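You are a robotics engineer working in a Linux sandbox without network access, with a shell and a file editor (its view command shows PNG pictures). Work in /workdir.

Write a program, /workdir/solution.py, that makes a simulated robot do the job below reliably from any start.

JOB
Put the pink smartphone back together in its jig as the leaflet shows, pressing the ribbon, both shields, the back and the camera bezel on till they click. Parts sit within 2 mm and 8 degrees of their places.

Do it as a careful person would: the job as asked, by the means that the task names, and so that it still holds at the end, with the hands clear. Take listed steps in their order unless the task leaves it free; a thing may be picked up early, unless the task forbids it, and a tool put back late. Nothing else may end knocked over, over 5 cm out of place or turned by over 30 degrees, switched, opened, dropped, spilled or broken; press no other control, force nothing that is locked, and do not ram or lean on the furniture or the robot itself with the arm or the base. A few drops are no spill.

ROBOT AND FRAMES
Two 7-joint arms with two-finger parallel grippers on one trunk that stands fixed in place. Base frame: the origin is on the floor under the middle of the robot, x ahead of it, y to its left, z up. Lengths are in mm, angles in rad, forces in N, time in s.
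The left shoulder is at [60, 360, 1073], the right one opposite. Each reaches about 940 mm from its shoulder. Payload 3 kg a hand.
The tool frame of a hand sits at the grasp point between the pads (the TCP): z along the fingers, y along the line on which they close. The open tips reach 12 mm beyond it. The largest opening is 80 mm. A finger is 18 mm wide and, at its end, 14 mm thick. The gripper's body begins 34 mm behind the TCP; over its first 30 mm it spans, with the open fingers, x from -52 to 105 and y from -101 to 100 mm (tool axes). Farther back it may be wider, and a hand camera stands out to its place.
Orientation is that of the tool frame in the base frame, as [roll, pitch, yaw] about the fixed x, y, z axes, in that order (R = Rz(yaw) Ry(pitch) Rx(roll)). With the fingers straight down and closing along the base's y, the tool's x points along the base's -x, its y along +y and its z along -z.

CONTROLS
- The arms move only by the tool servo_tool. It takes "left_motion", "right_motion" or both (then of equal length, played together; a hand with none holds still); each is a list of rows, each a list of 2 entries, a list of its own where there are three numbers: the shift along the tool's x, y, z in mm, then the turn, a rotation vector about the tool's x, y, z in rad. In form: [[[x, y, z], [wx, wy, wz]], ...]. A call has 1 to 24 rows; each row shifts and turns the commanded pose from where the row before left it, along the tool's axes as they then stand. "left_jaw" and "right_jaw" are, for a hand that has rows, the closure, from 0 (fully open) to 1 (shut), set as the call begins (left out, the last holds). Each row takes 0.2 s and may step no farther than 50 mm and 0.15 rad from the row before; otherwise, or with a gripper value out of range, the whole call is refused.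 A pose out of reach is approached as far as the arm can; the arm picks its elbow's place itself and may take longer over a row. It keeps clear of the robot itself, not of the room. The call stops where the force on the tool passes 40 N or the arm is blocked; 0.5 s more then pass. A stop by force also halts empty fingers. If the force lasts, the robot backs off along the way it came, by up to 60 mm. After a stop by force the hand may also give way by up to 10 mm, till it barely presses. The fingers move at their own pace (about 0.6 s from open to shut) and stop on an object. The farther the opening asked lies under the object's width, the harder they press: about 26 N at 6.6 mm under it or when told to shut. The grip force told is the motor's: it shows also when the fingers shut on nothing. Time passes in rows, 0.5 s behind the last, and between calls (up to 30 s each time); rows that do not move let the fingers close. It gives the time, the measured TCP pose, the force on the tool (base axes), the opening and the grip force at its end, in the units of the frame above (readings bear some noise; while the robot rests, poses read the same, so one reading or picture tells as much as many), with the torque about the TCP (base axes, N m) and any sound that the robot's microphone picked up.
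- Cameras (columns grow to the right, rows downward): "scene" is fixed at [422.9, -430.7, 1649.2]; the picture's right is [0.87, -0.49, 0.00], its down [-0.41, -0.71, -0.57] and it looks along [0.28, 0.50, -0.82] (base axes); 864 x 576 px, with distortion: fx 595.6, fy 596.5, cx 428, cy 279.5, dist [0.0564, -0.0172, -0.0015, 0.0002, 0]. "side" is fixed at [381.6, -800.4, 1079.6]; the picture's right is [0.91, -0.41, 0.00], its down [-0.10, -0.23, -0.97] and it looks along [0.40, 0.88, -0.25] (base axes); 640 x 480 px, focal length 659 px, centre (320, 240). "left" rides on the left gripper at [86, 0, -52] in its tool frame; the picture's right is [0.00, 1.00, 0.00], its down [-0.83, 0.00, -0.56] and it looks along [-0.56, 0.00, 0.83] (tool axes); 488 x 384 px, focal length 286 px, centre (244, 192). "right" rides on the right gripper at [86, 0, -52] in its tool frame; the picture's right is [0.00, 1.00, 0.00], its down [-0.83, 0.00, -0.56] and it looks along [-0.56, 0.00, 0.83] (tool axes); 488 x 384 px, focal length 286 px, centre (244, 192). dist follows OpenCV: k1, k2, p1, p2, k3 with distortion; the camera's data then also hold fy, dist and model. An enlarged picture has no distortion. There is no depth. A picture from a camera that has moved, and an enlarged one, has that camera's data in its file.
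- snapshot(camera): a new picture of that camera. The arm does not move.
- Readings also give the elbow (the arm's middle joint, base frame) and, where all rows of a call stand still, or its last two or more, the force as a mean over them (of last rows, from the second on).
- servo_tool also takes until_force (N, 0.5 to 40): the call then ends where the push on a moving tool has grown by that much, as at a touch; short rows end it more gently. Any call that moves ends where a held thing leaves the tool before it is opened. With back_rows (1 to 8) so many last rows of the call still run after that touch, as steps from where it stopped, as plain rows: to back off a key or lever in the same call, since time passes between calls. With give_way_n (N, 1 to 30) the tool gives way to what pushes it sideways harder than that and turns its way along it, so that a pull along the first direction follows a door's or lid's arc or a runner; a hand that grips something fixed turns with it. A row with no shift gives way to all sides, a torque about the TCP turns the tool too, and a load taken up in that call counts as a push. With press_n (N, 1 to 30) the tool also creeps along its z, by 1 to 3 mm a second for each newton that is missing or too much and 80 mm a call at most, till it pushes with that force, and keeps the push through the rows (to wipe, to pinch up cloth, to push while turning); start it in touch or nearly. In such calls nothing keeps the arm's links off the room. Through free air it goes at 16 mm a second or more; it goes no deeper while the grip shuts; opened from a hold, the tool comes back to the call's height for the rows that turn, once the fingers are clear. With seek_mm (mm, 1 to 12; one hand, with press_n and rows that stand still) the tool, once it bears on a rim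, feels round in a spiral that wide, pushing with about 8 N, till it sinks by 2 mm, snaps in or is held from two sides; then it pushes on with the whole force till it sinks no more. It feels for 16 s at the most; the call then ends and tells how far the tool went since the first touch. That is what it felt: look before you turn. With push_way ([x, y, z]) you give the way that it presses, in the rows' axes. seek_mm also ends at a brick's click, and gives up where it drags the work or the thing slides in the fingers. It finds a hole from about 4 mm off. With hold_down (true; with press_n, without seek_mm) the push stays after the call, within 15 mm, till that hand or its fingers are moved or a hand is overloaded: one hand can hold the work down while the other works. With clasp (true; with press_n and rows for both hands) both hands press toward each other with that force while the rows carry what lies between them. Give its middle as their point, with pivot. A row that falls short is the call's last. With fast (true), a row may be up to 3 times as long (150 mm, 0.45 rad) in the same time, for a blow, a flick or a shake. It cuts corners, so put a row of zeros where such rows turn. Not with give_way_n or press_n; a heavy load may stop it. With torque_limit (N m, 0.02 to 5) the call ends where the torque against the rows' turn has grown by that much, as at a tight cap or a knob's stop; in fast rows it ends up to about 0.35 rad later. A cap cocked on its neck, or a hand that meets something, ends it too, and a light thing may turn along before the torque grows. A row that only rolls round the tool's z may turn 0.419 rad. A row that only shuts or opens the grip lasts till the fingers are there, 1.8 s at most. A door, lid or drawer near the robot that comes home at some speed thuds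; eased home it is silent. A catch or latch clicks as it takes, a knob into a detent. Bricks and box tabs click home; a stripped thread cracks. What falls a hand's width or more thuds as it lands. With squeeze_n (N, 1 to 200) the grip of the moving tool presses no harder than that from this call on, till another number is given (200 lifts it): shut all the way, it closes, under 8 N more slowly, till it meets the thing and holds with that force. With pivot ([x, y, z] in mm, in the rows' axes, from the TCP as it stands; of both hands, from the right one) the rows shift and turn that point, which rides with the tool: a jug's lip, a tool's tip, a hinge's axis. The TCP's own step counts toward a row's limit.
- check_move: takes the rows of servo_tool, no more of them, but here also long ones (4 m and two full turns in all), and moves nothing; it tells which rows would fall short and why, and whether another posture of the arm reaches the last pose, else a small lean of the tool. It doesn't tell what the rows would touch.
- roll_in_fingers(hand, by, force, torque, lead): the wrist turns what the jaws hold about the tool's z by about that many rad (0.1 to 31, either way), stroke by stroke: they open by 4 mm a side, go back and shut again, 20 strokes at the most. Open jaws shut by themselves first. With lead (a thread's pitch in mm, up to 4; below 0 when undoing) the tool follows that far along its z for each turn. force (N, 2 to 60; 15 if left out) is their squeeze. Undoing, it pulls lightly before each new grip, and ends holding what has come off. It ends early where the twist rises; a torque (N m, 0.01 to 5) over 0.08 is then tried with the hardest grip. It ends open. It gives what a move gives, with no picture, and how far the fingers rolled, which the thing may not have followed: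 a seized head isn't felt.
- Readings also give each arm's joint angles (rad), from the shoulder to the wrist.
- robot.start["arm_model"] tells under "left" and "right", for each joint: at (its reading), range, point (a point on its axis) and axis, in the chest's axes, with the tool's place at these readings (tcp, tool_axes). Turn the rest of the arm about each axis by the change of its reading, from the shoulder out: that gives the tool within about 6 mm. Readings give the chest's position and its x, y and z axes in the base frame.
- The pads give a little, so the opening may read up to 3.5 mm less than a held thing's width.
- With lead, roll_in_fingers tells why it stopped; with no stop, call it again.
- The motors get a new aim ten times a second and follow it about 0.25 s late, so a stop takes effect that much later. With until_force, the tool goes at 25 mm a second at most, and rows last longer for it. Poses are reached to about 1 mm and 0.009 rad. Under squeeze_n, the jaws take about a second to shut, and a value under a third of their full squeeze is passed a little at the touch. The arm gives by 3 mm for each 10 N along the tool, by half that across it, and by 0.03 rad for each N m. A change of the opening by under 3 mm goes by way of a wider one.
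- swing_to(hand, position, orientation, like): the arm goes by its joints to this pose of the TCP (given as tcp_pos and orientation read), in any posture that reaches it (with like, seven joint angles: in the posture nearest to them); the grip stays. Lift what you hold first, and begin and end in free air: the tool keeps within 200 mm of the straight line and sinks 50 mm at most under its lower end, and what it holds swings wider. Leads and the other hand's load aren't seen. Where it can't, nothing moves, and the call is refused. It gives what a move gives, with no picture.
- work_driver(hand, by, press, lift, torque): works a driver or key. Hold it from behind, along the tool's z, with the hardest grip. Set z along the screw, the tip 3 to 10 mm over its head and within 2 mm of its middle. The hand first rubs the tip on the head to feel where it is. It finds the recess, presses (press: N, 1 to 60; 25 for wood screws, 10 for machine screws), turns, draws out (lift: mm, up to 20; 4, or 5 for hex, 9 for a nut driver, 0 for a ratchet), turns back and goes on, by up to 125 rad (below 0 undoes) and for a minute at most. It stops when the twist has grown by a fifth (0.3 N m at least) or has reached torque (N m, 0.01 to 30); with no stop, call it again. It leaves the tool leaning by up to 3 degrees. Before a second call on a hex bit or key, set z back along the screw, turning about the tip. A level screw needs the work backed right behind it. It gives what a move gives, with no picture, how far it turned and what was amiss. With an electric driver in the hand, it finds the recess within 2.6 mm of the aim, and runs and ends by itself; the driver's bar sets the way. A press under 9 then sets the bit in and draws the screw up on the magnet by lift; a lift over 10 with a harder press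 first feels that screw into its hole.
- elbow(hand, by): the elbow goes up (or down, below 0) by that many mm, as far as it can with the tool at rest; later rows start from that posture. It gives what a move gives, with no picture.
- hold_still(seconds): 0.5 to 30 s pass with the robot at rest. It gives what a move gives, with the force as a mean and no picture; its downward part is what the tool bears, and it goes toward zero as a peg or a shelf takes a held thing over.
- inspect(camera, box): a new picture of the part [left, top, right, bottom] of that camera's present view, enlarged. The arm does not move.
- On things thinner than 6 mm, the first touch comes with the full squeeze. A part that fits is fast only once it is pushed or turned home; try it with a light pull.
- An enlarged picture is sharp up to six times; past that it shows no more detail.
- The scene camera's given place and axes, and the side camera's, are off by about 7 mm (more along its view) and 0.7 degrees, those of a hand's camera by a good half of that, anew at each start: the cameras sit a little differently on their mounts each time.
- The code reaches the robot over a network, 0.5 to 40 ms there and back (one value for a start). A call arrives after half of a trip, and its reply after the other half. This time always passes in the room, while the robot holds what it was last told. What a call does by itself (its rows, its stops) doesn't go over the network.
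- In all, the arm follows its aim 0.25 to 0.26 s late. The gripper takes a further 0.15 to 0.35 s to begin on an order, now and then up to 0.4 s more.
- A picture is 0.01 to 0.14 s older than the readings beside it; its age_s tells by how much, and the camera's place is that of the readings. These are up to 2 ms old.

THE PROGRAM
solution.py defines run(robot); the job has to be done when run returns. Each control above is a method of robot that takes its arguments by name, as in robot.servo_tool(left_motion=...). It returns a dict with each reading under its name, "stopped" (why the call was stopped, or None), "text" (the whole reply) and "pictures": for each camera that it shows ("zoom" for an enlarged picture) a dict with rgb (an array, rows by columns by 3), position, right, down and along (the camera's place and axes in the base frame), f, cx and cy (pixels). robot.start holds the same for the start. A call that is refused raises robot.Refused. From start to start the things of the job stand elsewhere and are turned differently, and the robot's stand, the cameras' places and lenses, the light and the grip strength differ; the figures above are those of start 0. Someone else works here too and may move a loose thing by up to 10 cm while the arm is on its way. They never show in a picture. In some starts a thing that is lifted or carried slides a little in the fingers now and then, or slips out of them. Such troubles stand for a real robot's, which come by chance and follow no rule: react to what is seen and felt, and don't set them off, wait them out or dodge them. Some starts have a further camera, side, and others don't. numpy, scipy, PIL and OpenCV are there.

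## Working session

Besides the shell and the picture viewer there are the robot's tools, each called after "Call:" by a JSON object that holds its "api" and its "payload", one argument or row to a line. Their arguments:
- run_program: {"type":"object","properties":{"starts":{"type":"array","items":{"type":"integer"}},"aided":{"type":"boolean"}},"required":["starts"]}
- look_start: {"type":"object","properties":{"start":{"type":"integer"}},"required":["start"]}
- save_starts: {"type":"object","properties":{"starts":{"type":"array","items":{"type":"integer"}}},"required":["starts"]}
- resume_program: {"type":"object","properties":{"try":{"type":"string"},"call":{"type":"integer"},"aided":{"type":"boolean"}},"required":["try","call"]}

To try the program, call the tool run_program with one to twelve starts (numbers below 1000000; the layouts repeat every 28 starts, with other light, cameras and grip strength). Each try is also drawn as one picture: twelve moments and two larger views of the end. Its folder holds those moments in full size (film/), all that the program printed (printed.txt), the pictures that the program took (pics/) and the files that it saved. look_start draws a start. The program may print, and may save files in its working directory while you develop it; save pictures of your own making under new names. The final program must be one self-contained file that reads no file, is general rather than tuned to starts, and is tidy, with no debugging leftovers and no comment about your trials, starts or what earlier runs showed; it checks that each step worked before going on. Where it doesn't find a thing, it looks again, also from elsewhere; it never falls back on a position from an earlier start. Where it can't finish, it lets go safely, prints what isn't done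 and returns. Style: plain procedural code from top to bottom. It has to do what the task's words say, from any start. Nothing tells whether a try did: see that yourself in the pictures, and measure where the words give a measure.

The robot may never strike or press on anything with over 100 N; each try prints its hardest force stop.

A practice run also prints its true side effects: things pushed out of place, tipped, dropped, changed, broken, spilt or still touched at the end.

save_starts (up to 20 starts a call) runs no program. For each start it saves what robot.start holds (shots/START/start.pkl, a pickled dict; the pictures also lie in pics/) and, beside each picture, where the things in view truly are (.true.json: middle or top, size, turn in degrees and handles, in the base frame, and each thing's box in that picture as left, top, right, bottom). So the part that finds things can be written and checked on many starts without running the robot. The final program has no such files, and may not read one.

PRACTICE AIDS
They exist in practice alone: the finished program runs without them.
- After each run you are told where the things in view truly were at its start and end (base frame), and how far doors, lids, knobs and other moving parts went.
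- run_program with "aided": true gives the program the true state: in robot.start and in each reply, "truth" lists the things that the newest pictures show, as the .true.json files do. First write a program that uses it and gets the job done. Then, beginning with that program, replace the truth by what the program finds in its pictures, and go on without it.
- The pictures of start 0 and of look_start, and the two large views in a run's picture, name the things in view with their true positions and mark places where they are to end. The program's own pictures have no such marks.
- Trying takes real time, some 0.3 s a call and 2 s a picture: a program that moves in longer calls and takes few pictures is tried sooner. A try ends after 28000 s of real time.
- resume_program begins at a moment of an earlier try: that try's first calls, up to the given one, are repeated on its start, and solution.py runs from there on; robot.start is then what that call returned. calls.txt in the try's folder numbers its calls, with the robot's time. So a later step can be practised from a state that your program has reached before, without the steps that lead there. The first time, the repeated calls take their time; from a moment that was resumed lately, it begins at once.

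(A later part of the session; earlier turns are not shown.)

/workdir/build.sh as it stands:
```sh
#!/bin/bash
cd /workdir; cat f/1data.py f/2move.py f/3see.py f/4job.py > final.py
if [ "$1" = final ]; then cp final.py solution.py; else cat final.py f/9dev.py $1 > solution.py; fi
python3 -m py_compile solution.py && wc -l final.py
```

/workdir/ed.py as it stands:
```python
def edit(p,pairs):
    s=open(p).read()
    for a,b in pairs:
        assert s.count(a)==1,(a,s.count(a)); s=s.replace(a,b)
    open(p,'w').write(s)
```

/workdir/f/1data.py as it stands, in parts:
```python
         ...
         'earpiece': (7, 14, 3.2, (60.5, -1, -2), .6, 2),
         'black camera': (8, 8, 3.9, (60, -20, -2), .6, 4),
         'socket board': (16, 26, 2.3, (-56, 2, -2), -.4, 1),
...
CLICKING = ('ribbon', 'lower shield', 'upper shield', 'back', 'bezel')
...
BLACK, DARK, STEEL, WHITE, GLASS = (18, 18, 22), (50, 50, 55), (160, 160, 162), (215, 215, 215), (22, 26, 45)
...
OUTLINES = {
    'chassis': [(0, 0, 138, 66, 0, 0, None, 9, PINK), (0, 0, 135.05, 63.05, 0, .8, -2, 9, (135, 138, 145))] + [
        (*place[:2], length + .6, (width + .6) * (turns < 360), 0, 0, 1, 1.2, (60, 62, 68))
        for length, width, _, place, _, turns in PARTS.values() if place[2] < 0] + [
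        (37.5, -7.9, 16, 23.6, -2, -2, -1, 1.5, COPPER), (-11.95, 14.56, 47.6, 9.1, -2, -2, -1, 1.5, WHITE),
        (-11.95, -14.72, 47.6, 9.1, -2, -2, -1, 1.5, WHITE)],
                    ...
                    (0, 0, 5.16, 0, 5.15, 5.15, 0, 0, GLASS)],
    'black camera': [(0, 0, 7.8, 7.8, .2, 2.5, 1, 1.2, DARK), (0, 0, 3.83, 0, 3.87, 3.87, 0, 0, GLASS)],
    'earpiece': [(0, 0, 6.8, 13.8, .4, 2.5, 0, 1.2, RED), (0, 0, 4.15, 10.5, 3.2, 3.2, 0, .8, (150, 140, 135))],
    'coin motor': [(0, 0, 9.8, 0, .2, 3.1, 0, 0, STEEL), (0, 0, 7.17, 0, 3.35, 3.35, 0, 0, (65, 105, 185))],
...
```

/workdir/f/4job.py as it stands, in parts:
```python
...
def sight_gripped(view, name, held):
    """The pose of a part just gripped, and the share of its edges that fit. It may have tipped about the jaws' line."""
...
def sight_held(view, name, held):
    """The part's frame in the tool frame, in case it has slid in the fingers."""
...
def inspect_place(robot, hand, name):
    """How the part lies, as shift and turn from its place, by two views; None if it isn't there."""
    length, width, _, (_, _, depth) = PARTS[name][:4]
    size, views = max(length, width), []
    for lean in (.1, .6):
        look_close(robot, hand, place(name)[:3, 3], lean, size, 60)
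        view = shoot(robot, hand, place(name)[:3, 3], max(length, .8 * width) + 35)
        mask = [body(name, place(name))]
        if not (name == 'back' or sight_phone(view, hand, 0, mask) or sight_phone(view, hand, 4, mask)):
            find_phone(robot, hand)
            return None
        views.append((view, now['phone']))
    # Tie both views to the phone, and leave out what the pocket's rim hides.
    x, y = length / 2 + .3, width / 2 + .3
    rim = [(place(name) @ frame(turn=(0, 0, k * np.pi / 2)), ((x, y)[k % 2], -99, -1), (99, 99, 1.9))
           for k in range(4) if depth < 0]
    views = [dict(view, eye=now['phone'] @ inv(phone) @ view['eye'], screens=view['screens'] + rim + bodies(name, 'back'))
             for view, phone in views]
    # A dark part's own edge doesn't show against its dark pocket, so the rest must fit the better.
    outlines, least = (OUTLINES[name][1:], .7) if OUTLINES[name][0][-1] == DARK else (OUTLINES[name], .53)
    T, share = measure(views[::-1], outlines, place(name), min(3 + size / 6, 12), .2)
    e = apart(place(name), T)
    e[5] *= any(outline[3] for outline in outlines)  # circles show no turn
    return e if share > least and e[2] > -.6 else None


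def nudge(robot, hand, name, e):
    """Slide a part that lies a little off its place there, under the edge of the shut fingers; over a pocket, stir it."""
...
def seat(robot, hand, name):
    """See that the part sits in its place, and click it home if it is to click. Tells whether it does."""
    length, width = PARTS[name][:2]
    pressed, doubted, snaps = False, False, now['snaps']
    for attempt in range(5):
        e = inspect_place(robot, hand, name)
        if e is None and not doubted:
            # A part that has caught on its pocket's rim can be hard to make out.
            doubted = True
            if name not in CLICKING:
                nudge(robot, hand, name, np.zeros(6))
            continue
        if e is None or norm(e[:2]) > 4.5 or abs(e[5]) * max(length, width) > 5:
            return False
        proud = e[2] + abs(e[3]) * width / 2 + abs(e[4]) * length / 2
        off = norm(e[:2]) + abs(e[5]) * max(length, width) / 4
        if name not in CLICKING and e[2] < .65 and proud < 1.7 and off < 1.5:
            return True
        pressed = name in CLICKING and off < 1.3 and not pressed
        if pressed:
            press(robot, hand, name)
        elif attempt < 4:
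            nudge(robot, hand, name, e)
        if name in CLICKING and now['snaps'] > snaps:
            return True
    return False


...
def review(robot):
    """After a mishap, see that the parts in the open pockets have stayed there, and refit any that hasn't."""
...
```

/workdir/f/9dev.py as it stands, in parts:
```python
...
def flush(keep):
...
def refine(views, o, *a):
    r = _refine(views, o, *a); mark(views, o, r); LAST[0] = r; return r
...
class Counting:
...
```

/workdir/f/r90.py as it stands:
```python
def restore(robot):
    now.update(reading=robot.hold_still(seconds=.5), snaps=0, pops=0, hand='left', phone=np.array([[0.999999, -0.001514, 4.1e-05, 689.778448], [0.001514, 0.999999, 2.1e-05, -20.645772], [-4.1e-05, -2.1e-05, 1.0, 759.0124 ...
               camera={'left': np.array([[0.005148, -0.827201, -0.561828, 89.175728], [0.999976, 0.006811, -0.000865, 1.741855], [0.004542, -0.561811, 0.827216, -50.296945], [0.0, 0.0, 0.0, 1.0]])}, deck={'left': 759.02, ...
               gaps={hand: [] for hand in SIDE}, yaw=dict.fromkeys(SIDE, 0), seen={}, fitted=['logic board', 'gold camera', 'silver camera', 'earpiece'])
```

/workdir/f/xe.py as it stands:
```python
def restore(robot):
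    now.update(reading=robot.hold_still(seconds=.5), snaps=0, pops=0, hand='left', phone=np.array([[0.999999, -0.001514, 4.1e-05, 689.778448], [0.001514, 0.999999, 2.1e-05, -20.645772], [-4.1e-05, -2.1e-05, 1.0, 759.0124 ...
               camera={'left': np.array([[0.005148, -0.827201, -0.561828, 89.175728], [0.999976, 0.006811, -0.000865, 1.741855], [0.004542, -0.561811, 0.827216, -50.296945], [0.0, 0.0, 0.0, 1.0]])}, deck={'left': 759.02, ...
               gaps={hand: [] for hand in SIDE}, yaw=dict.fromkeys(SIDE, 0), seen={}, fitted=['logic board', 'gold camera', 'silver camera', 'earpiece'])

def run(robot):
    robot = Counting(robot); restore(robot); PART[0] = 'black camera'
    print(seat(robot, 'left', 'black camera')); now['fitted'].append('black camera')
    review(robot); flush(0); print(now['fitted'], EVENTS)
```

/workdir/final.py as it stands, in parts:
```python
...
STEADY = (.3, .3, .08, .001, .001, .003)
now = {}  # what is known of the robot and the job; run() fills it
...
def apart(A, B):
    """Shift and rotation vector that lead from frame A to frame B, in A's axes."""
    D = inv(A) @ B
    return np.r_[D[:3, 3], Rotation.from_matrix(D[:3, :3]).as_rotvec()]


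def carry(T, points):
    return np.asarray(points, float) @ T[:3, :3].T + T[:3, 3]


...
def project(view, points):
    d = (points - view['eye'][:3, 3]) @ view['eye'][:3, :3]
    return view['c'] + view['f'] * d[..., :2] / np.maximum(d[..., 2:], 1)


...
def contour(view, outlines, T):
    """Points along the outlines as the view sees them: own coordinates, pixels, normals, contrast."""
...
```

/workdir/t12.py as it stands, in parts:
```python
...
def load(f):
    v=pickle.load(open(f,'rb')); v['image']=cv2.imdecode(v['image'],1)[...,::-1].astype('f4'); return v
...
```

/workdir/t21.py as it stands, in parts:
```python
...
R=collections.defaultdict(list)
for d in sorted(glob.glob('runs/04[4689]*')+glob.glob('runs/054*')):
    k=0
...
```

View /workdir/v/a.png

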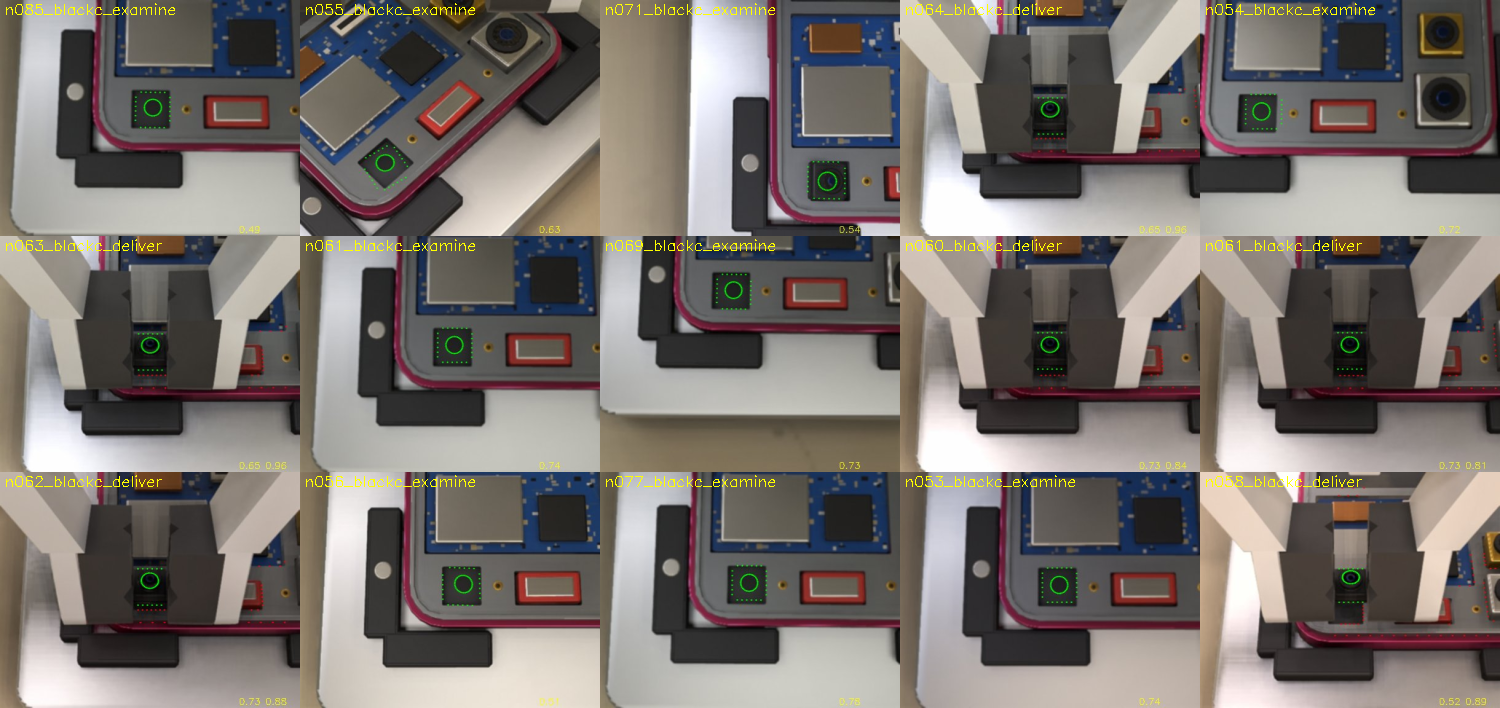

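```bash
cd /workdir && python3 - <<'EOF'
from ed import edit
edit('f/1data.py', [("""    'black camera': [(0, 0, 7.8, 7.8, .2, 2.5, 1, 1.2, DARK), (0, 0, 3.83, 0, 3.87, 3.87, 0, 0, GLASS)],
""","""    'black camera': [(0, 0, 7.8, 7.8, .2, 2.5, 1, 1.2, DARK), (0, 0, 3.83, 0, 3.87, 3.87, 0, 0, GLASS),
                     (0, 0, 2, 0, 3.9, 3.9, -1, 0, GLASS)],
""")])
edit('f/4job.py', [("""    # A dark part's own edge doesn't show against its dark pocket, so the rest must fit the better.
    outlines, least = (OUTLINES[name][1:], .7) if OUTLINES[name][0][-1] == DARK else (OUTLINES[name], .53)
""","""    # A dark part's own edge doesn't show against its dark pocket.
    outlines = OUTLINES[name][1:] if OUTLINES[name][0][-1] == DARK else OUTLINES[name]
"""),("    return e if share > least and e[2] > -.6 else None","    return e if share > .53 and e[2] > -.6 else None")])
EOF
./build.sh; cat > t22.py <<'EOF'
from t12 import *
name='black camera'; ims=[]; D=[]
for d in sorted(glob.glob('runs/04[4689]*')+glob.glob('runs/054*')):
    g=sorted(glob.glob(f'{d}/n*_blackc_grasp.pkl'))[:1]
    if not g: continue
    v=load(g[0]); scr,eye,T,s=v['fits'][name]; held0=inv(v['tool'])@T
    T1,s1=sight_gripped(v,name,held0); held=inv(v['tool'])@T1
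    n0=int(g[0].split('/')[-1][1:4])
    fs=[f for k in range(2,5) for f in glob.glob(f'{d}/n{n0+k:03d}_blackc_deliver.pkl')]
    for f in fs:
        v=load(f)
        if name not in v['fits']: continue
        h=sight_held(v,name,held); e=apart(held,h); held=h
        T=v['tool']@h; s=refine([v],OUTLINES[name],T,STEADY,(2,))[1]
        D.append(s)
        if s<.62 or norm(e)>0:
            print(f[5:-20],'grip %.2f'%s1,apart(held0,inv(load(g[0])['tool'])@T1)[:3],'held %.2f'%s,e)
            c=project(v,carry(T,(0,0,2.5))).astype(int); k=2.4
            im=v['image'][c[1]-50:c[1]+50,c[0]-50:c[0]+50,::-1]
            im=cv2.resize(np.clip(im*3.2,0,255).astype('u1'),None,fx=k,fy=k,interpolation=cv2.INTER_CUBIC)
            for p in contour(v,OUTLINES[name],T)[1][::2]: cv2.circle(im,tuple(np.round((p-c+50.5)*k).astype(int)),1,(0,255,0),-1)
            im=im[::-1,::-1].copy(); cv2.putText(im,f[5:-20],(2,12),0,.4,(0,255,255)); ims.append(im)
print(np.percentile(D,[0,10,50]))
ims=ims[:18]
while len(ims)%6: ims.append(0*ims[0])
cv2.imwrite('v/a.png',np.vstack([np.hstack(ims[i:i+6]) for i in range(0,len(ims),6)]))
EOF
python3 t22.py
```

```text
1050 final.py
044_start10/n05 grip 0.85 [-0.03  0.02 -0.  ] held 0.83 [-0.  0.  0.  0.  0.  0.]
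044_start10/n05 grip 0.85 [-0.03  0.02 -0.  ] held 0.85 [-0.  0.  0.  0.  0.  0.]
044_start11/n05 grip 0.79 [-0. -0.  0.] held 0.88 [-0. -0.  0.  0.  0.  0.]
044_start11/n05 grip 0.79 [-0. -0.  0.] held 0.85 [-0. -0.  0.  0.  0.  0.]
044_start11/n05 grip 0.79 [-0. -0.  0.] held 0.79 [-0. -0.  0.  0.  0.  0.]
044_start13/n06 grip 0.71 [-0.11  0.03  0.  ] held 0.71 [-0.  0.  0.  0.  0.  0.]
044_start13/n06 grip 0.71 [-0.11  0.03  0.  ] held 0.61 [-0.  0.  0.  0.  0.  0.]
044_start15/n06 grip 0.73 [-0.08  0.02  0.  ] held 0.75 [ 0. -0.  0.  0.  0. -0.]
044_start15/n06 grip 0.73 [-0.08  0.02  0.  ] held 0.63 [ 0. -0.  0.  0.  0. -0.]
044_start16/n05 grip 0.93 [-0.02  0.01 -0.  ] held 0.71 [ 0. -0.  0.  0.  0.  0.]
044_start16/n06 grip 0.93 [-0.02  0.01 -0.  ] held 0.69 [ 0. -0.  0.  0.  0.  0.]
044_start17/n06 grip 0.92 [-0.03  0.02  0.  ] held 0.77 [ 0.  0.  0.  0. -0. -0.]
044_start17/n06 grip 0.92 [-0.03  0.02  0.  ] held 0.87 [ 0.  0.  0.  0. -0. -0.]
044_start17/n06 grip 0.92 [-0.03  0.02  0.  ] held 0.88 [ 0.  0.  0.  0. -0. -0.]
044_start19/n05 grip 0.93 [-0.03  0.01  0.  ] held 0.76 [-0.  0.  0. -0.  0. -0.]
044_start19/n05 grip 0.93 [-0.03  0.01  0.  ] held 0.67 [-0.  0.  0. -0.  0. -0.]
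044_start2/n05 grip 0.75 [-0.11  0.01  0.  ] held 0.75 [ 0.  0.  0.  0. -0. -0.]
044_start2/n05 grip 0.75 [-0.11  0.01  0.  ] held 0.69 [ 0.  0.  0.  0. -0. -0.]
044_start2/n06 grip 0.75 [-0.11  0.01  0.  ] held 0.68 [ 0.  0.  0.  0. -0. -0.]
044_start21/n06 grip 0.93 [-0.03  0.01 -0.  ] held 0.70 [-0.  0.  0.  0.  0. -0.]
044_start21/n06 grip 0.93 [-0.03  0.01 -0.  ] held 0.73 [-0.  0.  0.  0.  0. -0.]
044_start23/n06 grip 0.87 [-0.05  0.02  0.  ] held 0.75 [ 0. -0.  0.  0.  0.  0.]
044_start23/n06 grip 0.87 [-0.05  0.02  0.  ] held 0.65 [ 0. -0.  0.  0.  0.  0.]
044_start23/n06 grip 0.87 [-0.05  0.02  0.  ] held 0.62 [ 0. -0.  0.  0.  0.  0.]
044_start3/n06 grip 0.85 [-0.02  0.02 -0.  ] held 0.80 [-0.  0.  0.  0.  0. -0.]
044_start3/n06 grip 0.85 [-0.02  0.02 -0.  ] held 0.68 [-0.  0.  0.  0.  0. -0.]
044_start3/n06 grip 0.85 [-0.02  0.02 -0.  ] held 0.71 [-0.  0.  0.  0.  0. -0.]
044_start4/n06 grip 0.95 [-0.05  0.01  0.  ] held 0.82 [-0.  0.  0.  0.  0. -0.]
044_start4/n06 grip 0.95 [-0.05  0.01  0.  ] held 0.86 [-0.  0.  0.  0.  0. -0.]
046_start11/n05 grip 0.87 [-0.01  0.01 -0.  ] held 0.82 [ 0.  0.  0. -0.  0. -0.]
046_start11/n05 grip 0.87 [-0.01  0.01 -0.  ] held 0.82 [ 0.  0.  0. -0.  0. -0.]
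046_start11/n05 grip 0.87 [-0.01  0.01 -0.  ] held 0.76 [ 0.  0.  0. -0.  0. -0.]
046_start17/n05 grip 0.74 [-0.03  0.    0.  ] held 0.76 [-0.  0.  0.  0.  0.  0.]
046_start17/n06 grip 0.74 [-0.03  0.    0.  ] held 0.76 [-0.  0.  0.  0.  0.  0.]
046_start17/n06 grip 0.74 [-0.03  0.    0.  ] held 0.86 [-0.  0.  0.  0.  0.  0.]
046_start24/n06 grip 0.86 [-0.06  0.01 -0.  ] held 0.71 [-0. -0. -0. -0.  0. -0.]
046_start24/n06 grip 0.86 [-0.06  0.01 -0.  ] held 0.73 [-0. -0. -0. -0.  0. -0.]
046_start24/n07 grip 0.86 [-0.06  0.01 -0.  ] held 0.72 [-0. -0. -0. -0.  0. -0.]
046_start34/n05 grip 0.89 [-0.03  0.    0.  ] held 0.81 [ 0.  0.  0.  0. -0. -0.]
046_start34/n05 grip 0.89 [-0.03  0.    0.  ] held 0.77 [ 0.  0.  0.  0. -0. -0.]
046_start34/n05 grip 0.89 [-0.03  0.    0.  ] held 0.86 [ 0.  0.  0.  0. -0. -0.]
046_start35/n05 grip 0.79 [-0.    0.02  0.  ] held 0.76 [ 0.  0. -0.  0. -0. -0.]
046_start35/n05 grip 0.79 [-0.    0.02  0.  ] held 0.74 [ 0.  0. -0.  0. -0. -0.]
046_start46/n05 grip 0.82 [-0.04  0.01 -0.  ] held 0.68 [-0.  0.  0.  0.  0. -0.]
046_start46/n05 grip 0.82 [-0.04  0.01 -0.  ] held 0.69 [-0.  0.  0.  0.  0. -0.]
046_start48/n05 grip 0.73 [-0.03  0.   -0.  ] held 0.74 [ 0. -0.  0. -0.  0.  0.]
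046_start48/n06 grip 0.73 [-0.03  0.   -0.  ] held 0.70 [ 0. -0.  0. -0.  0.  0.]
046_start48/n06 grip 0.73 [-0.03  0.   -0.  ] held 0.68 [ 0. -0.  0. -0.  0.  0.]
046_start53/n05 grip 0.76 [-0. -0.  0.] held 0.83 [0. 0. 0. 0. 0. 0.]
046_start53/n06 grip 0.76 [-0. -0.  0.] held 0.74 [0. 0. 0. 0. 0. 0.]
046_start54/n06 grip 0.77 [-0.02  0.01  0.  ] held 0.83 [-0.  0.  0.  0.  0. -0.]
046_start54/n06 grip 0.77 [-0.02  0.01  0.  ] held 0.81 [-0.  0.  0.  0.  0. -0.]
046_start54/n06 grip 0.77 [-0.02  0.01  0.  ] held 0.81 [-0.  0.  0.  0.  0. -0.]
048_start24/n06 grip 0.93 [-0.03  0.04 -0.  ] held 0.76 [ 0.  0.  0. -0.  0.  0.]
048_start24/n06 grip 0.93 [-0.03  0.04 -0.  ] held 0.86 [-0.01 -0.01 -0.36  0.   -0.07 -0.  ]
048_start40/n05 grip 0.82 [-0.01 -0.01 -0.  ] held 0.77 [ 0.  0.  0.  0. -0.  0.]
048_start40/n05 grip 0.82 [-0.01 -0.01 -0.  ] held 0.65 [ 0.  0.  0.  0. -0.  0.]
048_start40/n05 grip 0.82 [-0.01 -0.01 -0.  ] held 0.63 [ 0.  0.  0.  0. -0.  0.]
048_start56/n05 grip 0.86 [-0.05  0.    0.01] held 0.69 [ 0. -0.  0.  0.  0. -0.]
048_start56/n05 grip 0.86 [-0.05  0.    0.01] held 0.71 [ 0. -0.  0.  0.  0. -0.]
048_start57/n06 grip 0.93 [-0.03  0.01  0.  ] held 0.62 [-0.  0.  0.  0.  0. -0.]
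048_start57/n06 grip 0.93 [-0.03  0.01  0.  ] held 0.71 [-0.  0.  0.  0.  0. -0.]
048_start57/n06 grip 0.93 [-0.03  0.01  0.  ] held 0.65 [-0.  0.  0.  0.  0. -0.]
048_start58/n05 grip 0.88 [-0.06  0.01  0.  ] held 0.64 [ 0. -0.  0.  0. -0.  0.]
048_start58/n05 grip 0.88 [-0.06  0.01  0.  ] held 0.60 [ 0. -0.  0.  0. -0.  0.]
048_start59/n05 grip 0.76 [-0.05  0.03  0.  ] held 0.71 [-0.  0.  0.  0.  0.  0.]
048_start59/n06 grip 0.76 [-0.05  0.03  0.  ] held 0.70 [-0.  0.  0.  0.  0.  0.]
048_start60/n05 grip 0.89 [-0.02  0.03  0.  ] held 0.78 [0. 0. 0. 0. 0. 0.]
048_start60/n05 grip 0.89 [-0.02  0.03  0.  ] held 0.67 [0. 0. 0. 0. 0. 0.]
048_start61/n05 grip 0.77 [-0.03  0.01  0.  ] held 0.78 [ 0.  0.  0. -0. -0.  0.]
048_start61/n05 grip 0.77 [-0.03  0.01  0.  ] held 0.72 [ 0.  0.  0. -0. -0.  0.]
048_start61/n06 grip 0.77 [-0.03  0.01  0.  ] held 0.73 [ 0.  0.  0. -0. -0.  0.]
048_start64/n06 grip 0.77 [-0.01  0.03 -0.  ] held 0.82 [ 0.  0.  0. -0.  0. -0.]
048_start64/n06 grip 0.77 [-0.01  0.03 -0.  ] held 0.79 [ 0.  0.  0. -0.  0. -0.]
048_start66/n05 grip 0.87 [-0.05  0.03 -0.  ] held 0.73 [ 0. -0.  0.  0. -0. -0.]
048_start66/n06 grip 0.87 [-0.05  0.03 -0.  ] held 0.80 [ 0. -0.  0.  0. -0. -0.]
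048_start69/n05 grip 0.82 [-0.02  0.01  0.  ] held 0.80 [ 0.  0.  0. -0. -0. -0.]
048_start69/n05 grip 0.82 [-0.02  0.01  0.  ] held 0.82 [-0.04 -0.02 -0.27  0.   -0.05  0.  ]
049_start61/n05 grip 0.67 [-0.03  0.01  0.  ] held 0.86 [ 0.  0.  0.  0. -0.  0.]
049_start61/n06 grip 0.67 [-0.03  0.01  0.  ] held 0.77 [ 0.  0.  0.  0. -0.  0.]
049_start61/n06 grip 0.67 [-0.03  0.01  0.  ] held 0.73 [ 0.  0.  0.  0. -0.  0.]
049_start62/n05 grip 0.68 [-0.03  0.01  0.  ] held 0.76 [-0.  0.  0. -0.  0.  0.]
049_start62/n05 grip 0.68 [-0.03  0.01  0.  ] held 0.69 [-0.  0.  0. -0.  0.  0.]
049_start63/n05 grip 0.73 [-0.04  0.01  0.01] held 0.70 [ 0. -0.  0. -0. -0. -0.]
049_start63/n05 grip 0.73 [-0.04  0.01  0.01] held 0.67 [ 0. -0.  0. -0. -0. -0.]
049_start63/n06 grip 0.73 [-0.04  0.01  0.01] held 0.65 [ 0. -0.  0. -0. -0. -0.]
049_start67/n05 grip 0.89 [-0.02 -0.    0.  ] held 0.77 [ 0. -0.  0. -0. -0. -0.]
049_start67/n05 grip 0.89 [-0.02 -0.    0.  ] held 0.77 [ 0. -0.  0. -0. -0. -0.]
049_start70/n06 grip 0.69 [-0.02  0.02  0.  ] held 0.71 [ 0.  0.  0. -0. -0. -0.]
049_start70/n06 grip 0.69 [-0.02  0.02  0.  ] held 0.64 [ 0.  0.  0. -0. -0. -0.]
049_start71/n05 grip 0.89 [-0.03 -0.    0.  ] held 0.69 [ 0.  0.  0. -0.  0. -0.]
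049_start71/n06 grip 0.89 [-0.03 -0.    0.  ] held 0.73 [ 0.  0.  0. -0.  0. -0.]
049_start71/n06 grip 0.89 [-0.03 -0.    0.  ] held 0.75 [ 0.  0.  0. -0.  0. -0.]
049_start72/n05 grip 0.82 [-0.04  0.04  0.  ] held 0.88 [ 0.  0. -0.  0.  0. -0.]
049_start72/n05 grip 0.82 [-0.04  0.04  0.  ] held 0.89 [ 0.  0. -0.  0.  0. -0.]
049_start73/n05 grip 0.87 [-0.02  0.01  0.  ] held 0.83 [ 0.  0.  0.  0. -0.  0.]
049_start73/n05 grip 0.87 [-0.02  0.01  0.  ] held 0.75 [ 0.  0.  0.  0. -0.  0.]
049_start75/n05 grip 0.93 [-0.04 -0.01 -0.  ] held 0.71 [ 0.  0.  0. -0. -0. -0.]
049_start75/n05 grip 0.93 [-0.04 -0.01 -0.  ] held 0.68 [ 0.  0.  0. -0. -0. -0.]
049_start75/n05 grip 0.93 [-0.04 -0.01 -0.  ] held 0.67 [ 0.  0.  0. -0. -0. -0.]
049_start77/n06 grip 0.99 [-0.03 -0.   -0.  ] held 0.71 [-0. -0.  0.  0.  0.  0.]
049_start77/n06 grip 0.99 [-0.03 -0.   -0.  ] held 0.75 [-0. -0.  0.  0.  0.  0.]
049_start77/n06 grip 0.99 [-0.03 -0.   -0.  ] held 0.74 [-0. -0.  0.  0.  0.  0.]
049_start79/n05 grip 0.90 [-0.05 -0.01  0.  ] held 0.80 [-0.  0.  0. -0. -0. -0.]
049_start79/n06 grip 0.90 [-0.05 -0.01  0.  ] held 0.70 [-0.  0.  0. -0. -0. -0.]
049_start79/n06 grip 0.90 [-0.05 -0.01  0.  ] held 0.73 [-0.  0.  0. -0. -0. -0.]
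049_start83/n06 grip 0.71 [-0.   -0.    0.01] held 0.80 [ 0.  0. -0.  0.  0. -0.]
049_start83/n06 grip 0.71 [-0.   -0.    0.01] held 0.70 [ 0.  0. -0.  0.  0. -0.]
054_start71/n06 grip 0.94 [-0.03 -0.   -0.  ] held 0.73 [-0.  0.  0. -0.  0.  0.]
054_start71/n06 grip 0.94 [-0.03 -0.   -0.  ] held 0.70 [-0.  0.  0. -0.  0.  0.]
054_start71/n06 grip 0.94 [-0.03 -0.   -0.  ] held 0.67 [-0.  0.  0. -0.  0.  0.]
054_start84/n05 grip 0.79 [-0.07  0.02  0.  ] held 0.69 [-0.  0.  0. -0. -0. -0.]
054_start84/n05 grip 0.79 [-0.07  0.02  0.  ] held 0.64 [-0.  0.  0. -0. -0. -0.]
054_start85/n05 grip 0.88 [-0.05  0.02  0.  ] held 0.80 [ 0. -0.  0.  0.  0. -0.]
054_start85/n06 grip 0.88 [-0.05  0.02  0.  ] held 0.83 [ 0. -0.  0.  0.  0. -0.]
054_start85/n06 grip 0.88 [-0.05  0.02  0.  ] held 0.86 [ 0. -0.  0.  0.  0. -0.]
054_start86/n05 grip 0.85 [-0.03  0.02  0.  ] held 0.79 [ 0. -0.  0.  0.  0. -0.]
054_start86/n05 grip 0.85 [-0.03  0.02  0.  ] held 0.70 [ 0. -0.  0.  0.  0. -0.]
054_start87/n05 grip 0.95 [-0.04 -0.01  0.  ] held 0.80 [ 0.  0.  0. -0. -0.  0.]
054_start87/n06 grip 0.95 [-0.04 -0.01  0.  ] held 0.77 [ 0.  0.  0. -0. -0.  0.]
054_start87/n06 grip 0.95 [-0.04 -0.01  0.  ] held 0.67 [ 0.  0.  0. -0. -0.  0.]
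054_start88/n05 grip 0.75 [-0.1   0.03  0.  ] held 0.76 [-0.  0.  0.  0.  0.  0.]
054_start88/n05 grip 0.75 [-0.1   0.03  0.  ] held 0.64 [-0.  0.  0.  0.  0.  0.]
054_start88/n05 grip 0.75 [-0.1   0.03  0.  ] held 0.67 [-0.  0.  0.  0.  0.  0.]
054_start89/n06 grip 0.77 [-0.04  0.   -0.  ] held 0.77 [-0.  0. -0.  0.  0. -0.]
054_start89/n06 grip 0.77 [-0.04  0.   -0.  ] held 0.71 [-0.  0. -0.  0.  0. -0.]
054_start90/n05 grip 0.96 [-0.03  0.01  0.  ] held 0.76 [ 0.  0. -0. -0.  0.  0.]
054_start90/n05 grip 0.96 [-0.03  0.01  0.  ] held 0.68 [ 0.  0. -0. -0.  0.  0.]
054_start90/n05 grip 0.96 [-0.03  0.01  0.  ] held 0.74 [ 0.  0. -0. -0.  0.  0.]
054_start92/n06 grip 0.81 [-0.01  0.    0.  ] held 0.70 [-0.  0.  0. -0. -0. -0.]
054_start92/n06 grip 0.81 [-0.01  0.    0.  ] held 0.70 [-0.  0.  0. -0. -0. -0.]
054_start92/n06 grip 0.81 [-0.01  0.    0.  ] held 0.73 [-0.  0.  0. -0. -0. -0.]
054_start94/n06 grip 0.83 [-0.03  0.03  0.  ] held 0.76 [ 0. -0. -0. -0. -0. -0.]
054_start94/n06 grip 0.83 [-0.03  0.03  0.  ] held 0.64 [ 0. -0. -0. -0. -0. -0.]
054_start96/n05 grip 0.65 [-0.01 -0.01  0.  ] held 0.69 [ 0. -0.  0.  0. -0. -0.]
054_start96/n06 grip 0.65 [-0.01 -0.01  0.  ] held 0.64 [ 0. -0.  0.  0. -0. -0.]
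054_start97/n06 grip 0.99 [-0.03  0.    0.  ] held 0.74 [0. 0. 0. 0. 0. 0.]
054_start97/n06 grip 0.99 [-0.03  0.    0.  ] held 0.81 [-0.01  0.   -0.27 -0.   -0.06 -0.  ]
054_start97/n06 grip 0.99 [-0.03  0.    0.  ] held 0.81 [ 0. -0.  0. -0.  0.  0.]
[0.6  0.65 0.74]
```

View /workdir/v/a.png

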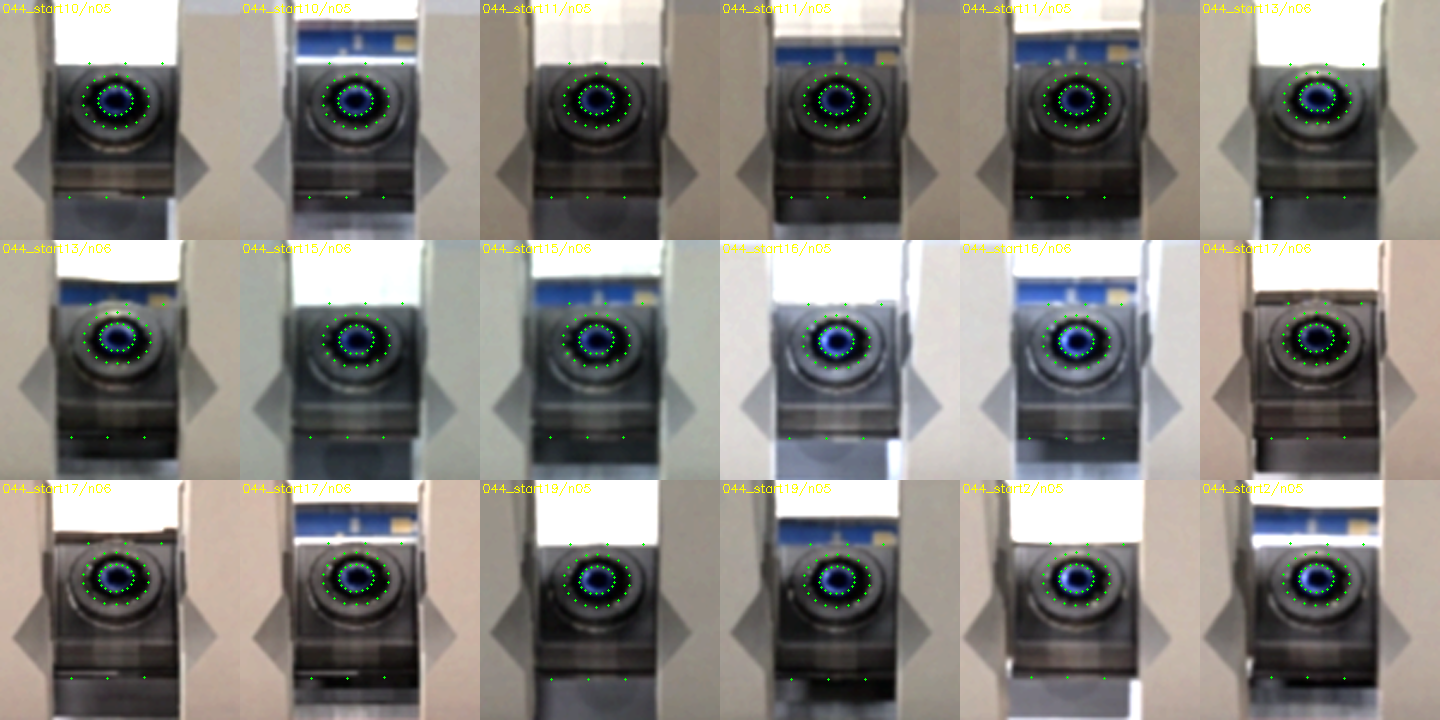

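```bash
cd /workdir && python3 - <<'EOF'
from ed import edit
edit('f/4job.py', [("        if name not in CLICKING and e[2] < .65 and proud < 1.7 and off < 1.5:\n","        if name not in CLICKING and e[2] < .65 and proud < 1.7 and off < 1.5 and norm(e[3:5]) < .2:\n")])
EOF
cat > f/xe_body.py <<'EOF'
def run(robot):
    robot = Counting(robot); restore(robot); PART[0] = 'black camera'
    nudge(robot, 'left', 'black camera', np.zeros(6))
    print(seat(robot, 'left', 'black camera')); now['fitted'].append('black camera')
    review(robot); flush(0); print(now['fitted'], EVENTS); print(*[l[:110] for l in open('log.txt') if 'sight_phone' not in l and 'measure' not in l])
EOF
cat f/r90.py f/xe_body.py > f/xe.py; ./build.sh f/xe.py
```

```text
1050 final.py
```

Call:
{"api": "resume_program", "payload": {
  "try": "054_start90",
  "call": 233
}}

```text
start 90: the program ran to its end; ended at 332 s after 26 calls; force stops 0; side effects: pr jig was pushed out of place; picture: runs/065_start90/film.png
truly, at the start (base frame, mm): blue logic board middle [837.0, 245.0, 754.0], turned -82.0 degrees; green socket board middle [845.0, 182.0, 754.0], turned -82.0 degrees; loudspeaker module middle [853.0, 128.0, 755.0], turned -82.0 degrees; large silver camera middle [775.0, 243.0, 756.0], turned -82.0 degrees; gold wide camera middle [782.0, 185.0, 756.0], turned -82.0 degrees; red earpiece middle [719.0, 235.0, 755.0], turned -82.0 degrees; coin motor middle [727.0, 178.0, 755.0], turned -82.0 degrees; silver flat battery middle [817.0, -253.0, 755.0], turned -90.0 degrees; orange ribbon strip middle [803.0, -329.0, 753.0], turned -90.0 degrees; steel upper shield middle [723.0, -253.0, 755.0], turned -90.0 degrees; black lower shield middle [681.0, -317.0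, 755.0], turned -90.0 degrees; pink back shell middle [769.0, -413.0, 756.0], turned -90.0 degrees; camera bezel middle [735.0, 120.0, 754.0], turned -82.0 degrees; white sorting board middle [782.0, 185.0, 746.0], turned -82.0 degrees; teal sorting board middle [759.0, -331.0, 748.0], turned -90.0 degrees
truly, at the end (base frame, mm): blue logic board middle [728.0, -29.0, 758.0], turned -90.0 degrees; loudspeaker module middle [853.0, 128.0, 755.0], turned -82.0 degrees; large silver camera middle [747.0, 0.0, 760.0], turned -91.0 degrees; gold wide camera middle [732.0, 1.0, 760.0], turned -90.0 degrees; small black camera middle [750.0, -41.0, 759.0], turned -90.0 degrees; red earpiece middle [751.0, -21.0, 759.0], turned -90.0 degrees; silver flat battery middle [817.0, -253.0, 755.0], turned -90.0 degrees; orange ribbon strip middle [803.0, -329.0, 753.0], turned -90.0 degrees; steel upper shield middle [723.0, -253.0, 755.0], turned -90.0 degrees; black lower shield middle [681.0, -317.0, 755.0], turned -90.0 degrees; pink back shell middle [769.0, -413.0, 756.0], turned -90.0 degrees; camera bezel middle [735.0, 120.0, 754.0], turned -82.0 degrees; pink phone chassis middle [690.0, -21.0, 757.0], turned -90.0 degrees; aluminium phone jig middle [690.0, -21.0, 749.0], turned -90.0 degrees; white sorting board middle [782.0, 185.0, 746.0], turned -82.0 degrees; teal sorting board middle [759.0, -331.0, 748.0], turned -90.0 degrees
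True
['logic board', 'gold camera', 'silver camera', 'earpiece', 'black camera'] ['black :nudge', 'review']
 306 c3 . settle 0 [-0.02 -0.05 -0.56 | 0.1 0.1 -0.0] 
  308 c4 . !  stopped in row 6 (left hand): the force on the tool changed by as much as was asked; the c <755.4  312 c6  nudge None
  316 c10 . inspect_place [0.21 -0.27 0.08 | -0.0 -0.5 -0.0]
  316 c10  seat black camera True
  320 c14 .. inspect_place [-0.11 -0.18 0.04 | -0.2 -0.0 0.3]
  320 c14 . seat logic board True
  324 c18 .. inspect_place [-0.12 0.29 0.19 | -0.1 0.4 -0.1]
  324 c18 . seat gold camera True
  328 c22 .. inspect_place [-0.10 -0.01 0.26 | 0.6 -0.6 -0.9]
  328 c22 . seat silver camera True
  332 c26 .. inspect_place [-0.32 0.35 0.17 | -0.2 0.6 0.4]
  332 c26 . seat earpiece True
  332 c26  review None
```

```bash
cd /workdir && cat > f/xf.py <<'EOF'
_fit2 = fit
def fit(robot, hand, name, guesses):
    return _fit2(robot, hand, name, guesses) and name not in ('coin motor', 'ribbon')
EOF
./build.sh f/xf.py
```

```text
1050 final.py
```

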